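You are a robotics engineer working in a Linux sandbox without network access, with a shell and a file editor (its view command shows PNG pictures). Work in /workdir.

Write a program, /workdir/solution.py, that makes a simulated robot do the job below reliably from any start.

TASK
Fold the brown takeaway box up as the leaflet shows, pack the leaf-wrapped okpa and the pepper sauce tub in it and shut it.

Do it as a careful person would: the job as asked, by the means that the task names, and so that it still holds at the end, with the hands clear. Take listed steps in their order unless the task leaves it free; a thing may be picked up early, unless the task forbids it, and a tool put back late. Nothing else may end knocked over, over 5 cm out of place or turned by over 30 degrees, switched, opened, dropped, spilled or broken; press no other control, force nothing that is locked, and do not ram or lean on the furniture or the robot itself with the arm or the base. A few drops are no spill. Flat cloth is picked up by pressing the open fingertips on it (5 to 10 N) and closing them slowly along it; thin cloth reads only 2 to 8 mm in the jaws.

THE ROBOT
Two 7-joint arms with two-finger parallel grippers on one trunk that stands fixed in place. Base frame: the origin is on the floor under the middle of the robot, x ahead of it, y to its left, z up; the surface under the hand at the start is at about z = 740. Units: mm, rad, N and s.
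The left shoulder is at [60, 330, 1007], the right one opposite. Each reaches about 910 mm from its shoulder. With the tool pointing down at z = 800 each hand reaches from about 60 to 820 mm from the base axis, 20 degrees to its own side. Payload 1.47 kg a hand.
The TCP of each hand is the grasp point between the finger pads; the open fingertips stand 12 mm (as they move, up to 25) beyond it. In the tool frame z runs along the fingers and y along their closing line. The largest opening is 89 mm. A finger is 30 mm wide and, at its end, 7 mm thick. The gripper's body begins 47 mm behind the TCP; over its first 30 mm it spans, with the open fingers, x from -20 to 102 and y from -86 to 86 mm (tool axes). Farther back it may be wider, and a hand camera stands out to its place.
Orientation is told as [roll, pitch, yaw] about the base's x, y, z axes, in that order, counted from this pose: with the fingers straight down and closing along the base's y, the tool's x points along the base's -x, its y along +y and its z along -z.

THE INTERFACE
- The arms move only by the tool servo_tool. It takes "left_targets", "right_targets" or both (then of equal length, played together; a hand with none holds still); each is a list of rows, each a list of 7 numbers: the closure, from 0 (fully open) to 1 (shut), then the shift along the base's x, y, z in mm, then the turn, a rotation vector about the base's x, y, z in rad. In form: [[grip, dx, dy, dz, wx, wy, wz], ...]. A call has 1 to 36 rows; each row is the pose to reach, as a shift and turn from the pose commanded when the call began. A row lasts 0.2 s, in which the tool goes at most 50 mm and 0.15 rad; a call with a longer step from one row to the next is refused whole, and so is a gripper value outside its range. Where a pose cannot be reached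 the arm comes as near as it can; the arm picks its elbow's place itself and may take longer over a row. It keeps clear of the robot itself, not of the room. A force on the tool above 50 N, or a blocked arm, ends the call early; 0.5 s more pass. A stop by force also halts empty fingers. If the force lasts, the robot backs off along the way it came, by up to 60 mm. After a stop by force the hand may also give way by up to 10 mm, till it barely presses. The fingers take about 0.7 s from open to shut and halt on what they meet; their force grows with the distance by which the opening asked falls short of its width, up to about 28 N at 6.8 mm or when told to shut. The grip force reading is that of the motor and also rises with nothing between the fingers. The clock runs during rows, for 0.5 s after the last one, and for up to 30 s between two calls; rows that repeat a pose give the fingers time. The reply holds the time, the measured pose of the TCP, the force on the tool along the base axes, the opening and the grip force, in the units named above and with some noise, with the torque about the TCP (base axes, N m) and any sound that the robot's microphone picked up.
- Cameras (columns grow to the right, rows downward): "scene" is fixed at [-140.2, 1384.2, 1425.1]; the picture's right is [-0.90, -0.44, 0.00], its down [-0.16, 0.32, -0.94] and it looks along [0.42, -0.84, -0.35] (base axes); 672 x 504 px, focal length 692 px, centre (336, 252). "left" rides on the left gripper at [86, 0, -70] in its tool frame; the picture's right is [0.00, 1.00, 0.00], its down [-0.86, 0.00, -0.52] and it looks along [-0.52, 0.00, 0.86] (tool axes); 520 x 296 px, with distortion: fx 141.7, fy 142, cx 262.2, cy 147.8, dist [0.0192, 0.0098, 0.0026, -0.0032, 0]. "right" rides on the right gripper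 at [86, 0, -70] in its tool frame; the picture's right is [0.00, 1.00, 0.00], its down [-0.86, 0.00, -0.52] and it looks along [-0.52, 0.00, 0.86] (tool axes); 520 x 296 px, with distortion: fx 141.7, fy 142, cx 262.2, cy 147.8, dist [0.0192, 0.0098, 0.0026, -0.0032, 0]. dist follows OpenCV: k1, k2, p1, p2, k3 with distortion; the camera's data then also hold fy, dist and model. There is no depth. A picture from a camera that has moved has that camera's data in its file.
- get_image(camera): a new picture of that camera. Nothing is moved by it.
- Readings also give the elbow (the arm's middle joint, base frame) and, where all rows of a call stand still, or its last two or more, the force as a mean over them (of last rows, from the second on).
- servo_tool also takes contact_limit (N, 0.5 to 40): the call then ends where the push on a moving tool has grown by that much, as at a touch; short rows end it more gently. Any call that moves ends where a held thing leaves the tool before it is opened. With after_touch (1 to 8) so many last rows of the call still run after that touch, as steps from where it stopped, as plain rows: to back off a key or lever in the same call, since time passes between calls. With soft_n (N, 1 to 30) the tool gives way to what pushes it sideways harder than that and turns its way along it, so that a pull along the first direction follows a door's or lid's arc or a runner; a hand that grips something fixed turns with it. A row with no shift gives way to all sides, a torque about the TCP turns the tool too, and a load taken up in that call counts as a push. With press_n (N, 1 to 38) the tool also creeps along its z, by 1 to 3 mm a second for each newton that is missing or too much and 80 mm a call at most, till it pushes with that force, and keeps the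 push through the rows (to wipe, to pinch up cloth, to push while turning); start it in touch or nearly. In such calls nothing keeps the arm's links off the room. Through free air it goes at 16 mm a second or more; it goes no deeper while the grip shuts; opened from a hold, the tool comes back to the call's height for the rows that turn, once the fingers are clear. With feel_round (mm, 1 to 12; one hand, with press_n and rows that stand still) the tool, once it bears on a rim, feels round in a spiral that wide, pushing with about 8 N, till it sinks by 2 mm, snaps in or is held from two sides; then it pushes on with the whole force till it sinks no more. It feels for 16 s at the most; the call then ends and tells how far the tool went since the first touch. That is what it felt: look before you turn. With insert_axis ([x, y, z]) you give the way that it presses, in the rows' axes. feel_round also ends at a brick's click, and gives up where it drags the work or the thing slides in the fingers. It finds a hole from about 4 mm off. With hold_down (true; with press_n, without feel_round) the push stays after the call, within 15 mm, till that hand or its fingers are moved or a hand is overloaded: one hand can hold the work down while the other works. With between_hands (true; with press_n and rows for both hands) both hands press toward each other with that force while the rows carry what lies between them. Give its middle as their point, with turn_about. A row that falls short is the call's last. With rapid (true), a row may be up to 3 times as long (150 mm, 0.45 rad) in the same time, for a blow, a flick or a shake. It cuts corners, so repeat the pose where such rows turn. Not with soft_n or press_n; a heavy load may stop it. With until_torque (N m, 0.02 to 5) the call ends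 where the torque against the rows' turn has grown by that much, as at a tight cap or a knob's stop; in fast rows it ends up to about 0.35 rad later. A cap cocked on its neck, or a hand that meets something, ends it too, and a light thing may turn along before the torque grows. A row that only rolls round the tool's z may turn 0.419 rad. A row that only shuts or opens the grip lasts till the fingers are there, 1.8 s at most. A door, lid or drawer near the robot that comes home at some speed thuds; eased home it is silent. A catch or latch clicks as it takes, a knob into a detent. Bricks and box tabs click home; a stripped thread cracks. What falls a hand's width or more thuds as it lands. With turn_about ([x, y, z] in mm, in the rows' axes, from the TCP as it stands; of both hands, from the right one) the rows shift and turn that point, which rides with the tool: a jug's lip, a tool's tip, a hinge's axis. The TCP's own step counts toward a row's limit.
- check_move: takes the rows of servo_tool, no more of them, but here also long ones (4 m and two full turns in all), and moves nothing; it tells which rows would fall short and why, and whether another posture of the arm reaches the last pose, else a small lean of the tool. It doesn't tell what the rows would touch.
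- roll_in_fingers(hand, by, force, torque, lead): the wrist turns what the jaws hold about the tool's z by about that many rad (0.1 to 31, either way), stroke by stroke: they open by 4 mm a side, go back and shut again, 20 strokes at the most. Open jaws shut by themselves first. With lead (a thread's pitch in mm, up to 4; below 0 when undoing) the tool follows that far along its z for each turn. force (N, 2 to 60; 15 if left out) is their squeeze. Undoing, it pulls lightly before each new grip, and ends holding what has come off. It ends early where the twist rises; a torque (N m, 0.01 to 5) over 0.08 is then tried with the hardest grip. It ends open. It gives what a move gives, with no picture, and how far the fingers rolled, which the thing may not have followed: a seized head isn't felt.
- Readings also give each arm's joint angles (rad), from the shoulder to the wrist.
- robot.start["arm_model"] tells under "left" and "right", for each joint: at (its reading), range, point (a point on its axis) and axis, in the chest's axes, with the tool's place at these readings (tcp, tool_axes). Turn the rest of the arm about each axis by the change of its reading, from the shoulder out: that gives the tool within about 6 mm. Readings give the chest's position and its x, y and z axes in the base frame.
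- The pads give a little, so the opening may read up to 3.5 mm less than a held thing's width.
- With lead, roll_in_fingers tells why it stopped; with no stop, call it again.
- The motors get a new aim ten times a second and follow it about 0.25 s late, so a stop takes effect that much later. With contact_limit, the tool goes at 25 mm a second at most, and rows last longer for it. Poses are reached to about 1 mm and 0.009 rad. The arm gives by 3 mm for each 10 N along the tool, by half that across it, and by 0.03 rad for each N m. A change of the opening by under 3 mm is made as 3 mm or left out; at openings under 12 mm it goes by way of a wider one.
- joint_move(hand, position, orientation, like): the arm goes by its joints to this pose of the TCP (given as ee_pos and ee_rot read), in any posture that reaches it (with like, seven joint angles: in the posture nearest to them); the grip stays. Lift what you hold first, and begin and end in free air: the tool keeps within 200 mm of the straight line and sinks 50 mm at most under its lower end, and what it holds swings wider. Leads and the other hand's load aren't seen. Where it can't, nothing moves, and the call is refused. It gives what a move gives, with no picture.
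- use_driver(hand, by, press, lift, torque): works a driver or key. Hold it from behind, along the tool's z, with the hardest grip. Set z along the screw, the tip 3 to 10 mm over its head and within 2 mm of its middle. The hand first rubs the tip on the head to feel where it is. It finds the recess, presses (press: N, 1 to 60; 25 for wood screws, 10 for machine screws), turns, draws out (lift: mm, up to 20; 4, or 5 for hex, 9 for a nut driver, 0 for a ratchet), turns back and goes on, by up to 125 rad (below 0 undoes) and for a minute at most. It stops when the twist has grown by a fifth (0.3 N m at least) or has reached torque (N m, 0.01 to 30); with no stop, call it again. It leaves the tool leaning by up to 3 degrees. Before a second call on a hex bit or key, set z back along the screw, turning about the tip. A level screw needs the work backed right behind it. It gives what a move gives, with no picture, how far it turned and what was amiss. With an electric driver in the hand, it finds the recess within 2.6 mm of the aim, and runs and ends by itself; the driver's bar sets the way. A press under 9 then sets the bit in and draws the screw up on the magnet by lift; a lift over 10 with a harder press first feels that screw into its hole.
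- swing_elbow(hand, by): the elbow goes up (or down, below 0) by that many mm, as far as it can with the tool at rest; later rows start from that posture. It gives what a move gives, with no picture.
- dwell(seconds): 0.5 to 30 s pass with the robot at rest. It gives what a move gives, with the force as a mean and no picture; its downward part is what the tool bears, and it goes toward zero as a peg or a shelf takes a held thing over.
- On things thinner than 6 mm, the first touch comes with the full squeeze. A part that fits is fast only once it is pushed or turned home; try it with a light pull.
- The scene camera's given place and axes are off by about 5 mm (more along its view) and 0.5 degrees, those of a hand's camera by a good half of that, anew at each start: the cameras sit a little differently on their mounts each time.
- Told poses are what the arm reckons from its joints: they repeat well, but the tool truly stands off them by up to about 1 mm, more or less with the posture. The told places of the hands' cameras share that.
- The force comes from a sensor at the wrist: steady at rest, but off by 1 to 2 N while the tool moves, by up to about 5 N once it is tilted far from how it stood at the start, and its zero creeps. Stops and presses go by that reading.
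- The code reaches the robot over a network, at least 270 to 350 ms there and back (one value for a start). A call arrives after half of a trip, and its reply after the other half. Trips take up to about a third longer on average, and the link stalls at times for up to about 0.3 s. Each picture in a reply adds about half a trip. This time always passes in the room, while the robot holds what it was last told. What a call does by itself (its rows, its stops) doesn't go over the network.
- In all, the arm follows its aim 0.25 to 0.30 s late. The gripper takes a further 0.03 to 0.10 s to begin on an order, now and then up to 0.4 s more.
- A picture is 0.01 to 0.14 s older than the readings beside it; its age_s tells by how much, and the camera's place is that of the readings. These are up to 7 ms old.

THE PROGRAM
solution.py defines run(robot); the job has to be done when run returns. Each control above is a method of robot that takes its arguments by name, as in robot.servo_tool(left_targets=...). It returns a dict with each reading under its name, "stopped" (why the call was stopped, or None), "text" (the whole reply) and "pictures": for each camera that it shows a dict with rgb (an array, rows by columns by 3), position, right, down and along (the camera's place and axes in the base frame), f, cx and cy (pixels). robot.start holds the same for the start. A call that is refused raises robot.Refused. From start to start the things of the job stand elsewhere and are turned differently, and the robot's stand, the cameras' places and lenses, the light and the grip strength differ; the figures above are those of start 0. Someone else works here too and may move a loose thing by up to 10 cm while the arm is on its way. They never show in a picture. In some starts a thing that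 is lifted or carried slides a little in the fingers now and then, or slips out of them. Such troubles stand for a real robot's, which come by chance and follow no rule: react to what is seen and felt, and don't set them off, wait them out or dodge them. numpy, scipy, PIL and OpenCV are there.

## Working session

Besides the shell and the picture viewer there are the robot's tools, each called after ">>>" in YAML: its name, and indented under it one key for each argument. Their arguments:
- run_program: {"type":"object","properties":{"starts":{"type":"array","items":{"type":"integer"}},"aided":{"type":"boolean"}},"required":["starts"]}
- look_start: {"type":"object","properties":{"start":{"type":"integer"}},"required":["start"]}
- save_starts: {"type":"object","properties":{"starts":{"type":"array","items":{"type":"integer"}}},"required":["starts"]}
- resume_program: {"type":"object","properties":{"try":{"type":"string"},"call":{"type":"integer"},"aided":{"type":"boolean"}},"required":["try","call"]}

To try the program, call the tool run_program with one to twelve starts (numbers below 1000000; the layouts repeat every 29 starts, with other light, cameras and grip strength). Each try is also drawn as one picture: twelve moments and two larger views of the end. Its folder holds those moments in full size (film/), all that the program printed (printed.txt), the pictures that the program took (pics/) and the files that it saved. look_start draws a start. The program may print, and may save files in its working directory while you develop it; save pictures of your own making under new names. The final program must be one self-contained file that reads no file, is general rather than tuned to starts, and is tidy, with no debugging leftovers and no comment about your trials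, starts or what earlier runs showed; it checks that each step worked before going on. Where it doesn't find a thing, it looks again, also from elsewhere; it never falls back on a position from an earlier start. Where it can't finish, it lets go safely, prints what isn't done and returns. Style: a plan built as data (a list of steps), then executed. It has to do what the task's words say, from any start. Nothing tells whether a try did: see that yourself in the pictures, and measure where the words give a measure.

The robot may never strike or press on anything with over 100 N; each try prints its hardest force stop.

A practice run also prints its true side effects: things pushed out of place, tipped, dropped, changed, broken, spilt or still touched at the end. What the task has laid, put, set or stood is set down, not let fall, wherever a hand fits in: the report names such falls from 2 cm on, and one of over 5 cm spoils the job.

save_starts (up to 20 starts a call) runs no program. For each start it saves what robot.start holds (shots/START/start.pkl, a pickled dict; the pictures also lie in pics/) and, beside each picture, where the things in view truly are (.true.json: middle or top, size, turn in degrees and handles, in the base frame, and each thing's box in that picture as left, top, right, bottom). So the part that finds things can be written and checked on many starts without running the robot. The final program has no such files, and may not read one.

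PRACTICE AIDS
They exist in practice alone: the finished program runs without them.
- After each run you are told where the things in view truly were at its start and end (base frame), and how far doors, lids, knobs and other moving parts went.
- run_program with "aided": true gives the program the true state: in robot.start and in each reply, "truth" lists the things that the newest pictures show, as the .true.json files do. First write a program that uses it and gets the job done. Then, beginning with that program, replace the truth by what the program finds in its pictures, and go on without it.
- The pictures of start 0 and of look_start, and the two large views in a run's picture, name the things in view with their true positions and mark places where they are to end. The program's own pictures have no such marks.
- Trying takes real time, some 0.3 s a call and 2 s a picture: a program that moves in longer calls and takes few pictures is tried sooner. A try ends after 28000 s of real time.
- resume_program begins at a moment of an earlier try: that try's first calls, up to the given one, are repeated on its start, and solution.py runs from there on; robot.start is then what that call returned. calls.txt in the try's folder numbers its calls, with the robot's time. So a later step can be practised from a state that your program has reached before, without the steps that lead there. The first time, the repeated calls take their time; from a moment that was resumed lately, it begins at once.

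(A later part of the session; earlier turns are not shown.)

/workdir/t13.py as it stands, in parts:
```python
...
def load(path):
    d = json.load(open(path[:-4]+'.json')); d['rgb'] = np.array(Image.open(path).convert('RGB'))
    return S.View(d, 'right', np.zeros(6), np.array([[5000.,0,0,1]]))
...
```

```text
truly, parts that move: brown takeaway box back wall turns from 90 (shut) to 0 (open) degrees: -0 at the start, -0.7 to 90.5 on the way, 87.6 at the end; brown takeaway box left side turns from 90 (shut) to 0 (open) degrees: 0 at the start, 0 to 145.3 on the way, 89.6 at the end; brown takeaway box front wall turns from 90 (shut) to 0 (open) degrees: -0 at the start, -0.2 to 90.5 on the way, 89.5 at the end; brown takeaway box left back ear turns from 90 (shut) to 0 (open) degrees: 0 at the start, -25.5 to 149.8 on the way, 89.4 at the end; brown takeaway box right side turns from 90 (shut) to 0 (open) degrees: 0 at the start, 0 to 144 on the way, 89.6 at the end; brown takeaway box wall top turns from 90 (shut) to 0 (open) degrees: -0 at the start, -0 to 88 on the way, 83.2 at the end; brown takeaway box right back ear turns from 90 (shut) to 0 (open) degrees: 0 at the start, -21.7 to 149.2 on the way, 89.4 at the end; brown takeaway box left front ear turns from 90 (shut) to 0 (open) degrees: -0 at the start, -25.5 to 150.3 on the way, 89.6 at the end
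t=1010 {'BW': 88, 'FW': 90, 'IW': 96, 'LBE': 89, 'LFE': 90, 'LLW': 96, 'LS': 90, 'L': 94, 'LF': 86, 'RBE': 89, 'RFE': 90, 'RLW': 96, 'RS': 90, 'WT': 83}

start 203: the program ran to its end; ended at 1000 s after 421 calls; force stops 0; side effects: none; picture: runs/087_start203/film.png
truly, at the start (base frame, mm): brown takeaway box middle [492.0, 151.0, 741.0], turned -81.0 degrees; leaf-wrapped okpa middle [509.0, -132.0, 765.0], turned -100.0 degrees; brown takeaway box inside top [494.0, 151.0, 743.0], turned -81.0 degrees; pepper sauce tub middle [424.0, -113.0, 764.0], turned -103.0 degrees; brown takeaway box front wall middle [392.0, 135.0, 741.0], turned to -0.0 degrees (shut 90.0, open 0.0); brown takeaway box left front ear middle [373.0, 249.0, 741.0], turned to -0.0 degrees (shut 90.0, open 0.0); brown takeaway box wall top middle [364.0, 130.0, 741.0], turned to -0.0 degrees (shut 90.0, open 0.0); brown takeaway box left side middle [474.0, 266.0, 741.0], turned to 0.0 degrees (shut 90.0, open 0.0); brown takeaway box inner wall middle [336.0, 126.0, 741.0], turned to -0.0 degrees (shut 90.0, open 0.0); serving board middle [468.0, -123.0, 744.0], turned -103.0 degrees; brown takeaway box right front ear middle [410.0, 19.0, 741.0], turned to -0.0 degrees (shut 90.0, open 0.0); brown takeaway box back wall middle [593.0, 167.0, 741.0], turned to -0.0 degrees (shut 90.0, open 0.0); brown takeaway box right side middle [511.0, 36.0, 741.0], turned to 0.0 degrees (shut 90.0, open 0.0); brown takeaway box left back ear middle [574.0, 282.0, 741.0], turned to 0.0 degrees (shut 90.0, open 0.0); brown takeaway box right back ear middle [611.0, 52.0, 741.0], turned to 0.0 degrees (shut 90.0, open 0.0); brown takeaway box lid middle [688.0, 183.0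, 741.0], turned to 0.0 degrees (shut 90.0, open 0.0)
truly, at the end (base frame, mm): brown takeaway box inside top [437.0, 106.0, 743.0], turned -6.0 degrees; serving board middle [468.0, -123.0, 744.0], turned -103.0 degrees; brown takeaway box wall top middle [428.0, 31.0, 792.0], turned to 86.7 degrees (shut 90.0, open 0.0); brown takeaway box front wall middle [428.0, 27.0, 767.0], turned to 89.4 degrees (shut 90.0, open 0.0); brown takeaway box inner wall middle [429.0, 35.0, 767.0], turned to 92.5 degrees (shut 90.0, open 0.0); brown takeaway box lid flap middle [429.0, 39.0, 765.0], turned to 85.1 degrees (shut 90.0, open 0.0); box leaflet middle [732.0, -273.0, 873.0], turned -94.0 degrees; brown takeaway box lid middle [437.0, 111.0, 789.0], turned to 94.6 degrees (shut 90.0, open 0.0); brown takeaway box right side middle [528.0, 94.0, 767.0], turned to 89.6 degrees (shut 90.0, open 0.0); yellow t-shirt middle [600.0, 744.0, 775.0], its own corners (two of the hem, then the upper outer ends) [[595.0, 664.0, 742.0], [577.0, 739.0, 741.0], [698.0, 761.0, 741.0], [527.0, 684.0, 743.0]], the middle of its top edge [652.0, 836.0, 742.0], 17% lying open; brown takeaway box back wall middle [445.0, 181.0, 767.0], turned to 87.6 degrees (shut 90.0, open 0.0); brown takeaway box left lid wing middle [352.0, 118.0, 769.0], turned to 94.9 degrees (shut 90.0, open 0.0); brown takeaway box left side middle [346.0, 114.0, 767.0], turned to 89.6 degrees (shut 90.0, open 0.0)
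truly, parts that move: brown takeaway box front wall turns from 90 (shut) to 0 (open) degrees: -0 at the start, -0.1 to 90.5 on the way, 89.4 at the end; brown takeaway box left front ear turns from 90 (shut) to 0 (open) degrees: -0 at the start, -23.9 to 147.1 on the way, 89.6 at the end; brown takeaway box wall top turns from 90 (shut) to 0 (open) degrees: -0 at the start, -0 to 89 on the way, 86.7 at the end; brown takeaway box left side turns from 90 (shut) to 0 (open) degrees: 0 at the start, 0 to 144.7 on the way, 89.6 at the end; brown takeaway box inner wall turns from 90 (shut) to 0 (open) degrees: -0 at the start, -0 to 128.4 on the way, 92.5 at the end; brown takeaway box right front ear turns from 90 (shut) to 0 (open) degrees: -0 at the start, -21.1 to 146.8 on the way, 89.6 at the end; brown takeaway box back wall turns from 90 (shut) to 0 (open) degrees: -0 at the start, -0.6 to 90.5 on the way, 87.6 at the end; brown takeaway box right side turns from 90 (shut) to 0 (open) degrees: 0 at the start, 0 to 143.7 on the way, 89.6 at the end
t=1000 {'BW': 88, 'FW': 89, 'IW': 92, 'LBE': 90, 'LFE': 90, 'LLW': 95, 'LS': 90, 'L': 95, 'LF': 85, 'RBE': 89, 'RFE': 90, 'RLW': 95, 'RS': 90, 'WT': 87}

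start 204: the program ran to its end; ended at 1110 s after 437 calls; force stops 0; side effects: none; picture: runs/087_start204/film.png
truly, at the start (base frame, mm): brown takeaway box middle [605.0, 177.0, 741.0], turned 31.0 degrees; leaf-wrapped okpa middle [551.0, -208.0, 765.0], turned -132.0 degrees; brown takeaway box inside top [604.0, 178.0, 743.0], turned 31.0 degrees; pepper sauce tub middle [490.0, -146.0, 764.0], turned -135.0 degrees; brown takeaway box back wall middle [551.0, 263.0, 741.0], turned to -0.0 degrees (shut 90.0, open 0.0); brown takeaway box right back ear middle [651.0, 324.0, 741.0], turned to 0.0 degrees (shut 90.0, open 0.0); brown takeaway box lid middle [501.0, 346.0, 741.0], turned to 0.0 degrees (shut 90.0, open 0.0); brown takeaway box left back ear middle [452.0, 202.0, 741.0], turned to 0.0 degrees (shut 90.0, open 0.0); brown takeaway box right side middle [704.0, 238.0, 741.0], turned to 0.0 degrees (shut 90.0, open 0.0); brown takeaway box left side middle [505.0, 116.0, 741.0], turned to 0.0 degrees (shut 90.0, open 0.0); brown takeaway box right lid wing middle [590.0, 404.0, 741.0], turned to 0.0 degrees (shut 90.0, open 0.0); brown takeaway box left lid wing middle [409.0, 293.0, 741.0], turned to 0.0 degrees (shut 90.0, open 0.0); brown takeaway box front wall middle [658.0, 90.0, 741.0], turned to -0.0 degrees (shut 90.0, open 0.0); serving board middle [522.0, -178.0, 744.0], turned -135.0 degrees; brown takeaway box wall top middle [673.0, 66.0, 741.0], turned to -0.0 degrees (shut 90.0, open 0.0); brown takeaway box right front ear middle [757.0, 150.0, 741.0], turned to -0.0 degrees (shut 90.0, open 0.0)
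truly, at the end (base frame, mm): serving board middle [522.0, -178.0, 744.0], turned -135.0 degrees; brown takeaway box wall top middle [432.0, 32.0, 792.0], turned to 85.3 degrees (shut 90.0, open 0.0); brown takeaway box front wall middle [432.0, 29.0, 767.0], turned to 89.4 degrees (shut 90.0, open 0.0); brown takeaway box inner wall middle [432.0, 36.0, 767.0], turned to 93.9 degrees (shut 90.0, open 0.0); brown takeaway box lid middle [440.0, 113.0, 790.0], turned to 93.4 degrees (shut 90.0, open 0.0); brown takeaway box right side middle [531.0, 96.0, 767.0], turned to 89.4 degrees (shut 90.0, open 0.0); brown takeaway box back wall middle [447.0, 183.0, 767.0], turned to 87.6 degrees (shut 90.0, open 0.0); brown takeaway box left side middle [348.0, 115.0, 767.0], turned to 89.4 degrees (shut 90.0, open 0.0); box leaflet middle [821.0, -198.0, 873.0], turned -106.0 degrees; yellow t-shirt middle [700.0, 744.0, 775.0], its own corners (two of the hem, then the upper outer ends) [[695.0, 664.0, 742.0], [677.0, 739.0, 741.0], [798.0, 761.0, 741.0], [627.0, 684.0, 743.0]], the middle of its top edge [752.0, 836.0, 742.0], 17% lying open
truly, parts that move: brown takeaway box back wall turns from 90 (shut) to 0 (open) degrees: -0 at the start, -0.3 to 90.5 on the way, 87.6 at the end; brown takeaway box right back ear turns from 90 (shut) to 0 (open) degrees: 0 at the start, -21.8 to 146.7 on the way, 89.4 at the end; brown takeaway box lid turns from 90 (shut) to 0 (open) degrees: 0 at the start, -0.5 to 93.4 on the way, 93.4 at the end; brown takeaway box left back ear turns from 90 (shut) to 0 (open) degrees: 0 at the start, -18.1 to 149.4 on the way, 89.4 at the end; brown takeaway box right side turns from 90 (shut) to 0 (open) degrees: 0 at the start, 0 to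 144 on the way, 89.4 at the end; brown takeaway box left side turns from 90 (shut) to 0 (open) degrees: 0 at the start, 0 to 142.6 on the way, 89.4 at the end; brown takeaway box right lid wing turns from 90 (shut) to 0 (open) degrees: 0 at the start, 0 to 159.1 on the way, 94.7 at the end; brown takeaway box left lid wing turns from 90 (shut) to 0 (open) degrees: 0 at the start, 0 to 161.6 on the way, 96.1 at the end
t=1110 {'BW': 88, 'FW': 89, 'IW': 94, 'LBE': 89, 'LFE': 90, 'LLW': 96, 'LS': 89, 'L': 93, 'LF': 86, 'RBE': 89, 'RFE': 90, 'RLW': 95, 'RS': 89, 'WT': 85}

start 205: the program ran to its end; ended at 1036 s after 423 calls; force stops 0; side effects: none; picture: runs/087_start205/film.png
truly, at the start (base frame, mm): brown takeaway box middle [504.0, 182.0, 741.0], turned -65.0 degrees; leaf-wrapped okpa middle [459.0, -139.0, 765.0], turned 66.0 degrees; brown takeaway box inside top [506.0, 182.0, 743.0], turned -65.0 degrees; pepper sauce tub middle [537.0, -179.0, 764.0], turned 63.0 degrees; serving board middle [497.0, -158.0, 744.0], turned 63.0 degrees; brown takeaway box right front ear middle [460.0, 33.0, 741.0], turned to -0.0 degrees (shut 90.0, open 0.0); brown takeaway box front wall middle [412.0, 139.0, 741.0], turned to -0.0 degrees (shut 90.0, open 0.0); brown takeaway box wall top middle [386.0, 127.0, 741.0], turned to -0.0 degrees (shut 90.0, open 0.0); brown takeaway box left front ear middle [362.0, 244.0, 741.0], turned to -0.0 degrees (shut 90.0, open 0.0); brown takeaway box inner wall middle [361.0, 115.0, 741.0], turned to -0.0 degrees (shut 90.0, open 0.0); brown takeaway box left side middle [455.0, 288.0, 741.0], turned to 0.0 degrees (shut 90.0, open 0.0); brown takeaway box right side middle [553.0, 76.0, 741.0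], turned to 0.0 degrees (shut 90.0, open 0.0); brown takeaway box back wall middle [596.0, 224.0, 741.0], turned to -0.0 degrees (shut 90.0, open 0.0); brown takeaway box left back ear middle [547.0, 330.0, 741.0], turned to 0.0 degrees (shut 90.0, open 0.0); box leaflet middle [780.0, -200.0, 873.0], turned -90.0 degrees; brown takeaway box right back ear middle [645.0, 119.0, 741.0], turned to 0.0 degrees (shut 90.0, open 0.0)
truly, at the end (base frame, mm): brown takeaway box middle [437.0, 104.0, 741.0], turned -6.0 degrees; brown takeaway box inside top [438.0, 105.0, 743.0], turned -6.0 degrees; serving board middle [497.0, -158.0, 744.0], turned 63.0 degrees; brown takeaway box wall top middle [430.0, 30.0, 792.0], turned to 85.6 degrees (shut 90.0, open 0.0); brown takeaway box front wall middle [430.0, 27.0, 767.0], turned to 89.4 degrees (shut 90.0, open 0.0); brown takeaway box inner wall middle [431.0, 34.0, 767.0], turned to 93.6 degrees (shut 90.0, open 0.0); brown takeaway box lid flap middle [431.0, 39.0, 766.0], turned to 85.5 degrees (shut 90.0, open 0.0); brown takeaway box lid middle [438.0, 111.0, 789.0], turned to 94.2 degrees (shut 90.0, open 0.0); box leaflet middle [780.0, -200.0, 873.0], turned -90.0 degrees; brown takeaway box right side middle [529.0, 95.0, 767.0], turned to 89.6 degrees (shut 90.0, open 0.0); brown takeaway box back wall middle [445.0, 181.0, 767.0], turned to 87.6 degrees (shut 90.0, open 0.0); brown takeaway box left side middle [346.0, 113.0, 767.0], turned to 89.6 degrees (shut 90.0, open 0.0)
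truly, parts that move: brown takeaway box right front ear turns from 90 (shut) to 0 (open) degrees: -0 at the start, -20.1 to 147.5 on the way, 89.6 at the end; brown takeaway box front wall turns from 90 (shut) to 0 (open) degrees: -0 at the start, -0.2 to 90.5 on the way, 89.4 at the end; brown takeaway box wall top turns from 90 (shut) to 0 (open) degrees: -0 at the start, -0 to 87.9 on the way, 85.6 at the end; brown takeaway box left front ear turns from 90 (shut) to 0 (open) degrees: -0 at the start, -24.5 to 152.8 on the way, 89.6 at the end; brown takeaway box inner wall turns from 90 (shut) to 0 (open) degrees: -0 at the start, -0 to 127.3 on the way, 93.6 at the end; brown takeaway box left side turns from 90 (shut) to 0 (open) degrees: 0 at the start, 0 to 145 on the way, 89.6 at the end; brown takeaway box right side turns from 90 (shut) to 0 (open) degrees: 0 at the start, 0 to 143.3 on the way, 89.6 at the end; brown takeaway box back wall turns from 90 (shut) to 0 (open) degrees: -0 at the start, -0.4 to 90.5 on the way, 87.6 at the end
t=1036 {'BW': 88, 'FW': 89, 'IW': 94, 'LBE': 89, 'LFE': 90, 'LLW': 95, 'LS': 90, 'L': 94, 'LF': 86, 'RBE': 89, 'RFE': 90, 'RLW': 96, 'RS': 90, 'WT': 86}

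start 206: the program ran to its end; ended at 1022 s after 420 calls; force stops 0; side effects: none; picture: runs/087_start206/film.png
truly, at the start (base frame, mm): brown takeaway box middle [533.0, 140.0, 741.0], turned -50.0 degrees; leaf-wrapped okpa middle [466.0, -154.0, 765.0], turned -109.0 degrees; brown takeaway box inside top [534.0, 142.0, 743.0], turned -50.0 degrees; pepper sauce tub middle [386.0, -121.0, 764.0], turned -112.0 degrees; brown takeaway box left side middle [459.0, 230.0, 741.0], turned to 0.0 degrees (shut 90.0, open 0.0); brown takeaway box left front ear middle [380.0, 165.0, 741.0], turned to -0.0 degrees (shut 90.0, open 0.0); brown takeaway box front wall middle [455.0, 76.0, 741.0], turned to -0.0 degrees (shut 90.0, open 0.0); brown takeaway box left back ear middle [537.0, 295.0, 741.0], turned to 0.0 degrees (shut 90.0, open 0.0); brown takeaway box wall top middle [433.0, 58.0, 741.0], turned to -0.0 degrees (shut 90.0, open 0.0); brown takeaway box back wall middle [612.0, 205.0, 741.0], turned to -0.0 degrees (shut 90.0, open 0.0); serving board middle [427.0, -138.0, 744.0], turned -112.0 degrees; brown takeaway box inner wall middle [411.0, 40.0, 741.0], turned to -0.0 degrees (shut 90.0, open 0.0); brown takeaway box right side middle [607.0, 51.0, 741.0], turned to 0.0 degrees (shut 90.0, open 0.0); brown takeaway box right front ear middle [528.0, -15.0, 741.0], turned to -0.0 degrees (shut 90.0, open 0.0); brown takeaway box left lid wing middle [621.0, 351.0, 741.0], turned to 0.0 degrees (shut 90.0, open 0.0); brown takeaway box right back ear middle [685.0, 115.0, 741.0], turned to 0.0 degrees (shut 90.0, open 0.0)
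truly, at the end (base frame, mm): serving board middle [427.0, -138.0, 744.0], turned -112.0 degrees; brown takeaway box wall top middle [430.0, 35.0, 792.0], turned to 83.2 degrees (shut 90.0, open 0.0); brown takeaway box inner wall middle [431.0, 38.0, 768.0], turned to 95.9 degrees (shut 90.0, open 0.0); brown takeaway box lid middle [439.0, 115.0, 793.0], turned to 91.6 degrees (shut 90.0, open 0.0); brown takeaway box back wall middle [446.0, 185.0, 767.0], turned to 87.4 degrees (shut 90.0, open 0.0); brown takeaway box right side middle [529.0, 98.0, 767.0], turned to 89.3 degrees (shut 90.0, open 0.0); box leaflet middle [792.0, -225.0, 873.0], turned -100.0 degrees; brown takeaway box left lid wing middle [354.0, 120.0, 774.0], turned to 95.2 degrees (shut 90.0, open 0.0); brown takeaway box left side middle [347.0, 117.0, 767.0], turned to 89.3 degrees (shut 90.0, open 0.0)
truly, parts that move: brown takeaway box left side turns from 90 (shut) to 0 (open) degrees: 0 at the start, 0 to 145 on the way, 89.3 at the end; brown takeaway box left front ear turns from 90 (shut) to 0 (open) degrees: -0 at the start, -24.6 to 152 on the way, 89.6 at the end; brown takeaway box front wall turns from 90 (shut) to 0 (open) degrees: -0 at the start, -0.1 to 90.5 on the way, 89.5 at the end; brown takeaway box left back ear turns from 90 (shut) to 0 (open) degrees: 0 at the start, -24.5 to 152.9 on the way, 89.4 at the end; brown takeaway box wall top turns from 90 (shut) to 0 (open) degrees: -0 at the start, -0 to 88.6 on the way, 83.2 at the end; brown takeaway box back wall turns from 90 (shut) to 0 (open) degrees: -0 at the start, -0.4 to 90.5 on the way, 87.4 at the end; brown takeaway box inner wall turns from 90 (shut) to 0 (open) degrees: -0 at the start, -0 to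 129.2 on the way, 95.9 at the end; brown takeaway box right side turns from 90 (shut) to 0 (open) degrees: 0 at the start, 0 to 144.1 on the way, 89.3 at the end
t=1022 {'BW': 87, 'FW': 90, 'IW': 96, 'LBE': 89, 'LFE': 90, 'LLW': 95, 'LS': 89, 'L': 92, 'LF': 88, 'RBE': 89, 'RFE': 90, 'RLW': 95, 'RS': 89, 'WT': 83}

start 207: the program ran to its end; ended at 1043 s after 419 calls; force stops 0; side effects: none; picture: runs/087_start207/film.png
truly, at the start (base frame, mm): brown takeaway box middle [435.0, 120.0, 741.0], turned -30.0 degrees; leaf-wrapped okpa middle [437.0, -304.0, 765.0], turned -127.0 degrees; brown takeaway box inside top [436.0, 121.0, 743.0], turned -30.0 degrees; pepper sauce tub middle [370.0, -248.0, 764.0], turned -130.0 degrees; brown takeaway box right side middle [536.0, 61.0, 741.0], turned to 0.0 degrees (shut 90.0, open 0.0); brown takeaway box back wall middle [486.0, 208.0, 741.0], turned to -0.0 degrees (shut 90.0, open 0.0); brown takeaway box right back ear middle [586.0, 149.0, 741.0], turned to 0.0 degrees (shut 90.0, open 0.0); brown takeaway box front wall middle [384.0, 32.0, 741.0], turned to -0.0 degrees (shut 90.0, open 0.0); brown takeaway box right front ear middle [484.0, -27.0, 741.0], turned to -0.0 degrees (shut 90.0, open 0.0); brown takeaway box wall top middle [369.0, 7.0, 741.0], turned to -0.0 degrees (shut 90.0, open 0.0); brown takeaway box left side middle [334.0, 178.0, 741.0], turned to 0.0 degrees (shut 90.0, open 0.0); brown takeaway box left back ear middle [385.0, 266.0, 741.0], turned to 0.0 degrees (shut 90.0, open 0.0); serving board middle [405.0, -277.0, 744.0], turned -130.0 degrees; brown takeaway box inner wall middle [355.0, -17.0, 741.0], turned to -0.0 degrees (shut 90.0, open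 0.0); brown takeaway box lid middle [534.0, 291.0, 741.0], turned to 0.0 degrees (shut 90.0, open 0.0); brown takeaway box right lid wing middle [628.0, 241.0, 741.0], turned to 0.0 degrees (shut 90.0, open 0.0)
truly, at the end (base frame, mm): brown takeaway box wall top middle [429.0, 28.0, 792.0], turned to 86.8 degrees (shut 90.0, open 0.0); serving board middle [405.0, -277.0, 744.0], turned -130.0 degrees; brown takeaway box front wall middle [428.0, 25.0, 767.0], turned to 89.4 degrees (shut 90.0, open 0.0); brown takeaway box lid flap middle [430.0, 37.0, 772.0], turned to 87.4 degrees (shut 90.0, open 0.0); brown takeaway box inner wall middle [429.0, 32.0, 767.0], turned to 92.3 degrees (shut 90.0, open 0.0); yellow t-shirt middle [600.0, 694.0, 775.0], its own corners (two of the hem, then the upper outer ends) [[595.0, 614.0, 742.0], [577.0, 689.0, 741.0], [698.0, 711.0, 741.0], [527.0, 634.0, 743.0]], the middle of its top edge [652.0, 786.0, 742.0], 17% lying open; box leaflet middle [748.0, -246.0, 873.0], turned -107.0 degrees; brown takeaway box lid middle [438.0, 109.0, 792.0], turned to 92.2 degrees (shut 90.0, open 0.0); brown takeaway box right side middle [528.0, 91.0, 767.0], turned to 89.5 degrees (shut 90.0, open 0.0); brown takeaway box back wall middle [445.0, 179.0, 767.0], turned to 87.5 degrees (shut 90.0, open 0.0); brown takeaway box left lid wing middle [353.0, 115.0, 773.0], turned to 96.1 degrees (shut 90.0, open 0.0); brown takeaway box left side middle [346.0, 112.0, 767.0], turned to 89.5 degrees (shut 90.0, open 0.0)
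truly, parts that move: brown takeaway box right side turns from 90 (shut) to 0 (open) degrees: 0 at the start, 0 to 141.2 on the way, 89.5 at the end; brown takeaway box back wall turns from 90 (shut) to 0 (open) degrees: -0 at the start, -0.4 to 90.5 on the way, 87.5 at the end; brown takeaway box right back ear turns from 90 (shut) to 0 (open) degrees: 0 at the start, -13.8 to 150.1 on the way, 89.4 at the end; brown takeaway box front wall turns from 90 (shut) to 0 (open) degrees: -0 at the start, -0.2 to 90.5 on the way, 89.4 at the end; brown takeaway box right front ear turns from 90 (shut) to 0 (open) degrees: -0 at the start, -13.8 to 150.5 on the way, 89.6 at the end; brown takeaway box wall top turns from 90 (shut) to 0 (open) degrees: -0 at the start, -0 to 88.3 on the way, 86.8 at the end; brown takeaway box left side turns from 90 (shut) to 0 (open) degrees: 0 at the start, 0 to 145.6 on the way, 89.5 at the end; brown takeaway box left back ear turns from 90 (shut) to 0 (open) degrees: 0 at the start, -26.1 to 149.3 on the way, 89.4 at the end
t=1043 {'BW': 88, 'FW': 89, 'IW': 92, 'LBE': 89, 'LFE': 90, 'LLW': 96, 'LS': 90, 'L': 92, 'LF': 87, 'RBE': 89, 'RFE': 90, 'RLW': 95, 'RS': 90, 'WT': 87}

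start 208: the program ran to its end; ended at 1028 s after 410 calls; force stops 0; side effects: none; picture: runs/087_start208/film.png
truly, at the start (base frame, mm): brown takeaway box middle [537.0, 27.0, 741.0], turned -92.0 degrees; leaf-wrapped okpa middle [465.0, -211.0, 765.0], turned 6.0 degrees; brown takeaway box inside top [539.0, 27.0, 743.0], turned -92.0 degrees; pepper sauce tub middle [469.0, -298.0, 764.0], turned 3.0 degrees; brown takeaway box left front ear middle [438.0, 147.0, 741.0], turned to -0.0 degrees (shut 90.0, open 0.0); brown takeaway box front wall middle [435.0, 31.0, 741.0], turned to -0.0 degrees (shut 90.0, open 0.0); brown takeaway box left side middle [541.0, 144.0, 741.0], turned to 0.0 degrees (shut 90.0, open 0.0); brown takeaway box wall top middle [407.0, 31.0, 741.0], turned to -0.0 degrees (shut 90.0, open 0.0); brown takeaway box inner wall middle [379.0, 32.0, 741.0], turned to -0.0 degrees (shut 90.0, open 0.0); serving board middle [467.0, -253.0, 744.0], turned 3.0 degrees; brown takeaway box left back ear middle [642.0, 141.0, 741.0], turned to 0.0 degrees (shut 90.0, open 0.0); box leaflet middle [704.0, -341.0, 873.0], turned -88.0 degrees; brown takeaway box right front ear middle [431.0, -86.0, 741.0], turned to -0.0 degrees (shut 90.0, open 0.0); brown takeaway box back wall middle [639.0, 24.0, 741.0], turned to -0.0 degrees (shut 90.0, open 0.0); brown takeaway box right side middle [533.0, -89.0, 741.0], turned to 0.0 degrees (shut 90.0, open 0.0); brown takeaway box right back ear middle [635.0, -92.0, 741.0], turned to 0.0 degrees (shut 90.0, open 0.0)
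truly, at the end (base frame, mm): serving board middle [467.0, -253.0, 744.0], turned 3.0 degrees; brown takeaway box wall top middle [430.0, 29.0, 792.0], turned to 85.7 degrees (shut 90.0, open 0.0); brown takeaway box inner wall middle [430.0, 33.0, 767.0], turned to 93.4 degrees (shut 90.0, open 0.0); box leaflet middle [704.0, -341.0, 873.0], turned -88.0 degrees; brown takeaway box lid middle [438.0, 110.0, 790.0], turned to 93.6 degrees (shut 90.0, open 0.0); brown takeaway box right side middle [528.0, 93.0, 767.0], turned to 89.5 degrees (shut 90.0, open 0.0); brown takeaway box back wall middle [445.0, 180.0, 767.0], turned to 87.6 degrees (shut 90.0, open 0.0); brown takeaway box left back ear middle [381.0, 182.0, 767.0], turned to 89.4 degrees (shut 90.0, open 0.0); brown takeaway box left lid wing middle [353.0, 116.0, 771.0], turned to 96.0 degrees (shut 90.0, open 0.0); brown takeaway box left side middle [346.0, 112.0, 767.0], turned to 89.5 degrees (shut 90.0, open 0.0)
truly, parts that move: brown takeaway box left front ear turns from 90 (shut) to 0 (open) degrees: -0 at the start, -23.1 to 148.5 on the way, 89.6 at the end; brown takeaway box front wall turns from 90 (shut) to 0 (open) degrees: -0 at the start, -0.1 to 90.5 on the way, 89.4 at the end; brown takeaway box left side turns from 90 (shut) to 0 (open) degrees: 0 at the start, 0 to 144.5 on the way, 89.5 at the end; brown takeaway box wall top turns from 90 (shut) to 0 (open) degrees: -0 at the start, -0 to 88 on the way, 85.7 at the end; brown takeaway box inner wall turns from 90 (shut) to 0 (open) degrees: -0 at the start, -0 to 129.7 on the way, 93.4 at the end; brown takeaway box left back ear turns from 90 (shut) to 0 (open) degrees: 0 at the start, -23.1 to 150.3 on the way, 89.4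 at the end; brown takeaway box right front ear turns from 90 (shut) to 0 (open) degrees: -0 at the start, -24.5 to 151.5 on the way, 89.6 at the end; brown takeaway box back wall turns from 90 (shut) to 0 (open) degrees: -0 at the start, -0.5 to 90.5 on the way, 87.6 at the end
t=1028 {'BW': 88, 'FW': 89, 'IW': 93, 'LBE': 89, 'LFE': 90, 'LLW': 96, 'LS': 90, 'L': 94, 'LF': 86, 'RBE': 89, 'RFE': 90, 'RLW': 95, 'RS': 90, 'WT': 86}

start 209: the program ran to its end; ended at 1360 s after 547 calls; force stops 0; side effects: none; picture: runs/087_start209/film.png
truly, at the start (base frame, mm): brown takeaway box middle [364.0, 241.0, 741.0], turned -99.0 degrees; leaf-wrapped okpa middle [407.0, -24.0, 765.0], turned -60.0 degrees; brown takeaway box inside top [366.0, 241.0, 743.0], turned -99.0 degrees; pepper sauce tub middle [330.0, -64.0, 764.0], turned -63.0 degrees; serving board middle [370.0, -43.0, 744.0], turned -63.0 degrees; brown takeaway box right back ear middle [447.0, 110.0, 741.0], turned to 0.0 degrees (shut 90.0, open 0.0); box leaflet middle [716.0, -114.0, 873.0], turned -93.0 degrees; brown takeaway box right lid wing middle [547.0, 105.0, 741.0], turned to 0.0 degrees (shut 90.0, open 0.0); brown takeaway box right side middle [347.0, 126.0, 741.0], turned to 0.0 degrees (shut 90.0, open 0.0); brown takeaway box left side middle [382.0, 356.0, 741.0], turned to 0.0 degrees (shut 90.0, open 0.0); brown takeaway box left back ear middle [482.0, 341.0, 741.0], turned to 0.0 degrees (shut 90.0, open 0.0); brown takeaway box back wall middle [465.0, 225.0, 741.0], turned to -0.0 degrees (shut 90.0, open 0.0); brown takeaway box left front ear middle [281.0, 372.0, 741.0], turned to -0.0 degrees (shut 90.0, open 0.0); brown takeaway box left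 lid wing middle [580.0, 315.0, 741.0], turned to 0.0 degrees (shut 90.0, open 0.0); brown takeaway box front wall middle [264.0, 256.0, 741.0], turned to -0.0 degrees (shut 90.0, open 0.0); brown takeaway box lid middle [560.0, 211.0, 741.0], turned to 0.0 degrees (shut 90.0, open 0.0)
truly, at the end (base frame, mm): serving board middle [370.0, -43.0, 744.0], turned -63.0 degrees; brown takeaway box back wall middle [499.0, 247.0, 767.0], turned to 87.4 degrees (shut 90.0, open 0.0); box leaflet middle [726.0, -117.0, 873.0], turned -95.0 degrees; brown takeaway box wall top middle [462.0, 100.0, 792.0], turned to 85.6 degrees (shut 90.0, open 0.0); brown takeaway box lid middle [482.0, 178.0, 792.0], turned to 91.9 degrees (shut 90.0, open 0.0); brown takeaway box front wall middle [461.0, 97.0, 767.0], turned to 89.4 degrees (shut 90.0, open 0.0); brown takeaway box left lid wing middle [398.0, 196.0, 773.0], turned to 94.8 degrees (shut 90.0, open 0.0); brown takeaway box lid flap middle [464.0, 108.0, 772.0], turned to 87.6 degrees (shut 90.0, open 0.0); brown takeaway box inner wall middle [463.0, 104.0, 767.0], turned to 93.5 degrees (shut 90.0, open 0.0); brown takeaway box left side middle [391.0, 194.0, 767.0], turned to 89.4 degrees (shut 90.0, open 0.0); brown takeaway box right side middle [569.0, 148.0, 767.0], turned to 89.4 degrees (shut 90.0, open 0.0)
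truly, parts that move: brown takeaway box right back ear turns from 90 (shut) to 0 (open) degrees: 0 at the start, -20.2 to 151.5 on the way, 89.4 at the end; brown takeaway box right lid wing turns from 90 (shut) to 0 (open) degrees: 0 at the start, 0 to 161.8 on the way, 96.4 at the end; brown takeaway box right side turns from 90 (shut) to 0 (open) degrees: 0 at the start, 0 to 143.4 on the way, 89.4 at the end; brown takeaway box left side turns from 90 (shut) to 0 (open) degrees: 0 at the start, 0 to 144 on the way, 89.4 at the end; brown takeaway box left back ear turns from 90 (shut) to 0 (open) degrees: 0 at the start, -21.7 to 149.1 on the way, 89.4 at the end; brown takeaway box back wall turns from 90 (shut) to 0 (open) degrees: -0 at the start, -0 to 90.5 on the way, 87.4 at the end; brown takeaway box left front ear turns from 90 (shut) to 0 (open) degrees: -0 at the start, -21.8 to 146.5 on the way, 89.6 at the end; brown takeaway box left lid wing turns from 90 (shut) to 0 (open) degrees: 0 at the start, 0 to 159.3 on the way, 94.8 at the end
While trying to pack the sauce tub: the sauce tub has moved
t=1360 {'BW': 87, 'FW': 89, 'IW': 94, 'LBE': 89, 'LFE': 90, 'LLW': 95, 'LS': 89, 'L': 92, 'LF': 88, 'RBE': 89, 'RFE': 90, 'RLW': 96, 'RS': 89, 'WT': 86}

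start 210: the program ran to its end; ended at 1098 s after 434 calls; force stops 0; side effects: none; picture: runs/087_start210/film.png
truly, at the start (base frame, mm): brown takeaway box middle [480.0, 282.0, 741.0], turned -10.0 degrees; leaf-wrapped okpa middle [323.0, -126.0, 765.0], turned 91.0 degrees; brown takeaway box inside top [481.0, 284.0, 743.0], turned -10.0 degrees; pepper sauce tub middle [410.0, -128.0, 764.0], turned 88.0 degrees; box leaflet middle [664.0, -104.0, 873.0], turned -111.0 degrees; serving board middle [365.0, -127.0, 744.0], turned 88.0 degrees; brown takeaway box left side middle [366.0, 304.0, 741.0], turned to 0.0 degrees (shut 90.0, open 0.0); brown takeaway box left front ear middle [347.0, 203.0, 741.0], turned to -0.0 degrees (shut 90.0, open 0.0); brown takeaway box front wall middle [462.0, 182.0, 741.0], turned to -0.0 degrees (shut 90.0, open 0.0); brown takeaway box left back ear middle [384.0, 403.0, 741.0], turned to 0.0 degrees (shut 90.0, open 0.0); brown takeaway box wall top middle [457.0, 155.0, 741.0], turned to -0.0 degrees (shut 90.0, open 0.0); brown takeaway box inner wall middle [452.0, 127.0, 741.0], turned to -0.0 degrees (shut 90.0, open 0.0); brown takeaway box back wall middle [499.0, 383.0, 741.0], turned to -0.0 degrees (shut 90.0, open 0.0); brown takeaway box right side middle [595.0, 261.0, 741.0], turned to 0.0 degrees (shut 90.0, open 0.0); brown takeaway box right front ear middle [576.0, 161.0, 741.0], turned to -0.0 degrees (shut 90.0, open 0.0); brown takeaway box left lid wing middle [413.0, 500.0, 741.0], turned to 0.0 degrees (shut 90.0, open 0.0)
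truly, at the end (base frame, mm): box leaflet middle [664.0, -104.0, 873.0], turned -111.0 degrees; serving board middle [365.0, -127.0, 744.0], turned 88.0 degrees; brown takeaway box wall top middle [430.0, 29.0, 792.0], turned to 86.1 degrees (shut 90.0, open 0.0); brown takeaway box front wall middle [430.0, 26.0, 767.0], turned to 89.4 degrees (shut 90.0, open 0.0); brown takeaway box lid flap middle [431.0, 37.0, 771.0], turned to 87.2 degrees (shut 90.0, open 0.0); brown takeaway box inner wall middle [431.0, 33.0, 767.0], turned to 93.1 degrees (shut 90.0, open 0.0); brown takeaway box lid middle [438.0, 109.0, 791.0], turned to 92.5 degrees (shut 90.0, open 0.0); brown takeaway box right side middle [529.0, 93.0, 767.0], turned to 89.4 degrees (shut 90.0, open 0.0); brown takeaway box back wall middle [445.0, 180.0, 767.0], turned to 87.5 degrees (shut 90.0, open 0.0); brown takeaway box left lid wing middle [353.0, 115.0, 772.0], turned to 94.8 degrees (shut 90.0, open 0.0); brown takeaway box left side middle [346.0, 112.0, 767.0], turned to 89.4 degrees (shut 90.0, open 0.0)
truly, parts that move: brown takeaway box left side turns from 90 (shut) to 0 (open) degrees: 0 at the start, 0 to 143.6 on the way, 89.4 at the end; brown takeaway box left front ear turns from 90 (shut) to 0 (open) degrees: -0 at the start, -20.9 to 148.1 on the way, 89.6 at the end; brown takeaway box front wall turns from 90 (shut) to 0 (open) degrees: -0 at the start, -0.2 to 90.5 on the way, 89.4 at the end; brown takeaway box left back ear turns from 90 (shut) to 0 (open) degrees: 0 at the start, -20.8 to 150.7 on the way, 89.4 at the end; brown takeaway box wall top turns from 90 (shut) to 0 (open) degrees: -0 at the start, -0 to 88.4 on the way, 86.1 at the end; brown takeaway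 box inner wall turns from 90 (shut) to 0 (open) degrees: -0 at the start, -0 to 126.5 on the way, 93.1 at the end; brown takeaway box back wall turns from 90 (shut) to 0 (open) degrees: -0 at the start, -0.5 to 90.5 on the way, 87.5 at the end; brown takeaway box right side turns from 90 (shut) to 0 (open) degrees: 0 at the start, 0 to 141.7 on the way, 89.4 at the end
t=1098 {'BW': 88, 'FW': 89, 'IW': 93, 'LBE': 89, 'LFE': 90, 'LLW': 95, 'LS': 89, 'L': 92, 'LF': 87, 'RBE': 89, 'RFE': 90, 'RLW': 95, 'RS': 89, 'WT': 86}

start 211: the program ran to its end; ended at 1026 s after 414 calls; force stops 0; side effects: none; picture: runs/087_start211/film.png
truly, at the start (base frame, mm): brown takeaway box middle [487.0, 133.0, 741.0], turned -59.0 degrees; leaf-wrapped okpa middle [380.0, -239.0, 765.0], turned 110.0 degrees; brown takeaway box inside top [488.0, 134.0, 743.0], turned -59.0 degrees; pepper sauce tub middle [463.0, -214.0, 764.0], turned 107.0 degrees; brown takeaway box left side middle [426.0, 233.0, 741.0], turned to 0.0 degrees (shut 90.0, open 0.0); brown takeaway box front wall middle [400.0, 81.0, 741.0], turned to -0.0 degrees (shut 90.0, open 0.0); brown takeaway box left front ear middle [339.0, 180.0, 741.0], turned to -0.0 degrees (shut 90.0, open 0.0); serving board middle [420.0, -227.0, 744.0], turned 107.0 degrees; brown takeaway box wall top middle [375.0, 66.0, 741.0], turned to -0.0 degrees (shut 90.0, open 0.0); brown takeaway box inner wall middle [352.0, 51.0, 741.0], turned to -0.0 degrees (shut 90.0, open 0.0); brown takeaway box back wall middle [574.0, 186.0, 741.0], turned to -0.0 degrees (shut 90.0, open 0.0); brown takeaway box left back ear middle [513.0, 285.0, 741.0], turned to 0.0 degrees (shut 90.0, open 0.0);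 brown takeaway box right side middle [547.0, 33.0, 741.0], turned to 0.0 degrees (shut 90.0, open 0.0); brown takeaway box right front ear middle [459.0, -20.0, 741.0], turned to -0.0 degrees (shut 90.0, open 0.0); box leaflet middle [704.0, -333.0, 873.0], turned -98.0 degrees; brown takeaway box right back ear middle [634.0, 86.0, 741.0], turned to 0.0 degrees (shut 90.0, open 0.0)
truly, at the end (base frame, mm): serving board middle [420.0, -227.0, 744.0], turned 107.0 degrees; brown takeaway box wall top middle [432.0, 32.0, 792.0], turned to 83.0 degrees (shut 90.0, open 0.0); brown takeaway box inner wall middle [433.0, 36.0, 768.0], turned to 96.1 degrees (shut 90.0, open 0.0); yellow t-shirt middle [600.0, 694.0, 775.0], its own corners (two of the hem, then the upper outer ends) [[595.0, 614.0, 742.0], [577.0, 689.0, 741.0], [698.0, 711.0, 741.0], [527.0, 634.0, 743.0]], the middle of its top edge [652.0, 786.0, 742.0], 17% lying open; box leaflet middle [704.0, -333.0, 873.0], turned -98.0 degrees; brown takeaway box lid middle [440.0, 112.0, 792.0], turned to 91.9 degrees (shut 90.0, open 0.0); brown takeaway box back wall middle [446.0, 183.0, 767.0], turned to 87.4 degrees (shut 90.0, open 0.0); brown takeaway box right side middle [530.0, 97.0, 767.0], turned to 89.4 degrees (shut 90.0, open 0.0); brown takeaway box left lid wing middle [355.0, 117.0, 773.0], turned to 95.8 degrees (shut 90.0, open 0.0); brown takeaway box left side middle [348.0, 114.0, 767.0], turned to 89.4 degrees (shut 90.0, open 0.0)
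truly, parts that move: brown takeaway box left side turns from 90 (shut) to 0 (open) degrees: 0 at the start, 0 to 145.1 on the way, 89.4 at the end; brown takeaway box front wall turns from 90 (shut) to 0 (open) degrees: -0 at the start, -0.2 to 90.5 on the way, 89.5 at the end; brown takeaway box left front ear turns from 90 (shut) to 0 (open) degrees: -0 at the start, -25 to 152 on the way, 89.6 at the end; brown takeaway box wall top turns from 90 (shut) to 0 (open) degrees: -0 at the start, -0 to 88.8 on the way, 83 at the end; brown takeaway box inner wall turns from 90 (shut) to 0 (open) degrees: -0 at the start, -0 to 127.7 on the way, 96.1 at the end; brown takeaway box back wall turns from 90 (shut) to 0 (open) degrees: -0 at the start, -0.4 to 90.5 on the way, 87.4 at the end; brown takeaway box left back ear turns from 90 (shut) to 0 (open) degrees: 0 at the start, -24.9 to 148.8 on the way, 89.4 at the end; brown takeaway box right side turns from 90 (shut) to 0 (open) degrees: 0 at the start, 0 to 143.7 on the way, 89.4 at the end
t=1025 {'BW': 87, 'FW': 90, 'IW': 96, 'LBE': 89, 'LFE': 90, 'LLW': 96, 'LS': 89, 'L': 92, 'LF': 88, 'RBE': 89, 'RFE': 90, 'RLW': 94, 'RS': 89, 'WT': 83}
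```

```bash
cd /workdir && ./S 12
```

```text
## /workdir/runs/087_start200/
0[22] 0[51] 1[93] 2[123] 3[156] 4[212] 5[234] 6[265] 7[303] 8[335] 9[346] 10[374]    FAILED the sauce tub has moved
10[387] 11[412] == end call 436 t=1060
BW=87 FW=90 IW=97 LBE=89 LFE=90 LLW=96 LS=89 L=92 LF=88 RBE=89 RFE=90 RLW=94 RS=89 WT=82}
## /workdir/runs/087_start201/
0[22] 0[51] 1[94] 2[124] 3[157] 4[212] 5[234] 6[263] 7[303] 8[334] 9[345] 10[371] 11[393] == end call 418 t=1013
BW=88 FW=89 IW=94 LBE=90 LFE=90 LLW=95 LS=90 L=95 LF=85 RBE=90 RFE=90 RLW=95 RS=90 WT=85}
## /workdir/runs/087_start202/
0[22] 0[49] 1[88] 2[118] 3[152] 4[205] 5[227] 6[256] 7[294] 8[322] 9[333] 10[361] 11[383] == end call 408 t=1010
BW=88 FW=90 IW=96 LBE=89 LFE=90 LLW=96 LS=90 L=94 LF=86 RBE=89 RFE=90 RLW=96 RS=90 WT=83}
## /workdir/runs/087_start203/
0[25] 0[56] 1[98] 2[128] 3[161] 4[215] 5[237] 6[267] 7[307] 8[338] 9[349] 10[375] 11[397] == end call 421 t=1000
BW=88 FW=89 IW=92 LBE=90 LFE=90 LLW=95 LS=90 L=95 LF=85 RBE=89 RFE=90 RLW=95 RS=90 WT=87}
## /workdir/runs/087_start204/
0[22] 0[56]    FAILED the box is not where it should be
   FAILED the box is not where it should be
1[103]    FAILED the box is not where it should be
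   FAILED the box is not where it should be
2[137]    FAILED the box is not where it should be
   FAILED the box is not where it should be
3[174] 4[231] 5[253] 6[282] 7[320] 8[351] 9[362] 10[389] 11[411] == end call 437 t=1110
BW=88 FW=89 IW=94 LBE=89 LFE=90 LLW=96 LS=89 L=93 LF=86 RBE=89 RFE=90 RLW=95 RS=89 WT=85}
## /workdir/runs/087_start205/
0[22] 0[51] 1[93] 2[123]    FAILED the box is not where it should be
3[158] 4[213] 5[235] 6[266] 7[306] 8[336] 9[347] 10[376] 11[398] == end call 423 t=1036
BW=88 FW=89 IW=94 LBE=89 LFE=90 LLW=95 LS=90 L=94 LF=86 RBE=89 RFE=90 RLW=96 RS=90 WT=86}
## /workdir/runs/087_start206/
0[22] 0[53] 1[94] 2[124] 3[157] 4[212] 5[234] 6[265] 7[304] 8[335] 9[346] 10[373] 11[395] == end call 420 t=1022
BW=87 FW=90 IW=96 LBE=89 LFE=90 LLW=95 LS=89 L=92 LF=88 RBE=89 RFE=90 RLW=95 RS=89 WT=83}
## /workdir/runs/087_start207/
0[22] 0[55] 1[94] 2[124] 3[158] 4[213] 5[235] 6[264] 7[302] 8[333] 9[344] 10[373] 11[395] == end call 419 t=1043
BW=88 FW=89 IW=92 LBE=89 LFE=90 LLW=96 LS=90 L=92 LF=87 RBE=89 RFE=90 RLW=95 RS=90 WT=87}
## /workdir/runs/087_start208/
0[22] 0[52] 1[90] 2[120] 3[153] 4[206] 5[228] 6[258] 7[296] 8[327] 9[338] 10[364] 11[386] == end call 410 t=1028
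BW=88 FW=89 IW=93 LBE=89 LFE=90 LLW=96 LS=90 L=94 LF=86 RBE=89 RFE=90 RLW=95 RS=90 WT=86}
## /workdir/runs/087_start209/
0[22] 0[54] 1[94] 2[133] 3[175] 4[235] 4[257] 5[279] 6[320] 7[361] 8[402] 9[424] 10[462]    FAILED the sauce tub has moved
10[487] 11[512] == end call 547 t=1360
BW=87 FW=89 IW=94 LBE=89 LFE=90 LLW=95 LS=89 L=92 LF=88 RBE=89 RFE=90 RLW=96 RS=89 WT=86}
## /workdir/runs/087_start210/
0[22] 0[53] 1[91] 2[130] 3[172] 4[226] 5[248] 6[280] 7[321] 8[351] 9[362] 10[388] 11[410] == end call 434 t=1098
BW=88 FW=89 IW=93 LBE=89 LFE=90 LLW=95 LS=89 L=92 LF=87 RBE=89 RFE=90 RLW=95 RS=89 WT=86}
## /workdir/runs/087_start211/
0[22] 0[52] 1[93] 2[123] 3[156] 4[209] 5[231] 6[261] 7[299] 8[330] 9[341] 10[368] 11[390] == end call 414 t=1025
BW=87 FW=90 IW=96 LBE=89 LFE=90 LLW=96 LS=89 L=92 LF=88 RBE=89 RFE=90 RLW=94 RS=89 WT=83}
```

```bash
cd /workdir && grep -E '^==|chose|ROOM-|FAILED' runs/087_start209/log.txt | sed -E "s/ \{'[A-Z].*//; s/ j\[.*//" | cut -c1-150; python3 - <<'E'
import pickle,glob
for k in ['0','0r','1','2','3','4','4r','5','6','7','8','9','10','10r','11','end']:
    s=pickle.load(open(f'runs/087_start209/state_{k}.pkl','rb')); print(k, s['T']['box leaflet']['centre'], end='; ')
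E
```

```text
== step 0 raise the sides call 22 t=41 {}
   chose [363. 241.  -9.] FoldFlap{'hand': 'left', 'yaw': 180, 'name': 'left side'} room 15 0.0s
== step 0 raise the sides call 54 t=119
   chose [450. 255.   0.] FoldFlap{'hand': 'right', 'yaw': 180, 'name': 'right side'} room 15 1.9s
   chose via [405. 245.  -4.] Pinch{'hand': 'left', 'side': 'left', 'yaw': 180} room 15 0.0s
== step 1 turn the right ears in call 94 t=216
   chose [430. 235.   0.] FoldEars{'hand': 'right'} room 15 0.1s
   chose via [440. 246.  -0.] Pinch{'hand': 'left', 'side': 'left', 'yaw': 180} room 15 0.0s
== step 2 turn the left ears in call 133 t=318
   chose [450. 235.   0.] FoldEars{'hand': 'left'} room 15 0.0s
   chose via [439. 235.  -1.] Pinch{'hand': 'left', 'side': 'left', 'yaw': 180} room 15 0.0s
== step 3 raise the front wall and lock it call 175 t=430
   chose [485. 225.  20.] RollFront{'hand': 'right', 'yaw': -90} room 15 0.1s
   chose via [467. 230.  10.] Pinch{'hand': 'left', 'side': 'left', 'yaw': 180} room 15 0.0s
== step 4 raise the back wall call 235 t=580
   chose [470. 170.  50.] TipTray{'hand': 'left', 'side': 'left', 'yaw': 0} room 15 1.4s
   chose via [480. 199.  34.] Pinch{'hand': 'left', 'side': 'left', 'yaw': 180} room 15 0.0s
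== step 4 raise the back wall call 257 t=645
   chose [470. 170.  50.] TipTray{'hand': 'left', 'side': 'left', 'yaw': 0} room 15 1.4s
   chose via [481. 184.  50.] Pinch{'hand': 'left', 'side': 'left', 'yaw': 180} room 15 0.0s
== step 5 fold the left wing call 279 t=711
   chose [370. 190.  20.] FoldFlap{'hand': 'left', 'yaw': 180, 'name': 'left wing'} room 15 2.3s
   chose via [418. 180.  34.] Pinch{'hand': 'left', 'side': 'left', 'yaw': 180} room 15 0.0s
== step 6 fold the flap call 320 t=809
   chose [400. 190.  95.] FoldFlap{'hand': 'left', 'yaw': 90, 'name': 'flap'} room 15 1.1s
   chose via [382. 191.  57.] Pinch{'hand': 'left', 'side': 'left', 'yaw': 180} room 15 0.0s
== step 7 fold the right wing call 361 t=908
   chose [380. 190. 105.] FoldFlap{'hand': 'left', 'yaw': 180, 'name': 'right wing'} room 15 1.7s
   chose via [389. 188. 100.] Pinch{'hand': 'left', 'side': 'left', 'yaw': 0} room 15 0.0s
== step 8 set the tray down call 402 t=1010
   chose [480. 170.  75.] TipTray{'hand': 'left', 'side': 'left', 'yaw': 0} room 15 2.2s
   chose via [429. 178.  89.] Pinch{'hand': 'left', 'side': 'left', 'yaw': 0} room 15 0.1s
== step 9 pack the okpa call 424 t=1068
   chose [420. 190.  85.] Pack{'hand': 'right', 'yaw': 90} room 15 0.6s
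   chose via [448. 179.  79.] Pinch{'hand': 'left', 'side': 'left', 'yaw': 180} room 15 0.0s
445 s r:-215,-5,9.3 g66 F-0,1,2 ROOM-7
446 s r:-214,-4,14.4 g66 ROOM-3
447 s r:-215,-3,14.0 g50 G7.0 ROOM-4
448 s r:-215,-4,14.4 g49 G7.8 ROOM-4
449 s r:-215,-4,14.5 g49 G8.0 ROOM-4
450 s r:-215,-4,14.6 g49 G9.3 ROOM-3
== step 10 pack the sauce tub call 462 t=1155
   chose [460. 170.  75.] Pack{'hand': 'right', 'yaw': 180} room 15 0.4s
   chose via [441. 182.  80.] Pinch{'hand': 'left', 'side': 'left', 'yaw': 180} room 15 0.0s
   FAILED the sauce tub has moved
== step 10 pack the sauce tub call 487 t=1207
   chose [460. 170.  75.] Pack{'hand': 'right', 'yaw': 180} room 15 0.4s
499 s r:-228,18,9.2 g66 F-0,1,2 ROOM-9
500 s r:-229,17,13.9 g66 ROOM-4
501 s r:-229,17,14.0 g52 G18.8 ROOM-3 TUB=-228,16,25,y-138,t0
== step 11 shut the lid call 512 t=1260
   chose [480. 170.  75.] ShutLid{} room 15 0.6s
   chose via [470. 172.  75.] Pinch{'hand': 'left', 'side': 'left', 'yaw': 180} room 15 0.0s
== end call 547 t=1360
0 [716.0, -114.0, 873.0]; 0r [716.0, -114.0, 873.0]; 1 [716.0, -114.0, 873.0]; 2 [716.0, -114.0, 873.0]; 3 [716.0, -114.0, 873.0]; 4 [716.0, -114.0, 873.0]; 4r [716.0, -114.0, 873.0]; 5 [716.0, -114.0, 873.0]; 6 [716.0, -114.0, 873.0]; 7 [716.0, -114.0, 873.0]; 8 [716.0, -114.0, 873.0]; 9 [726.0, -117.0, 873.0]; 10 [726.0, -117.0, 873.0]; 10r [726.0, -117.0, 873.0]; 11 [726.0, -117.0, 873.0]; end [726.0, -117.0, 873.0]; 
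```

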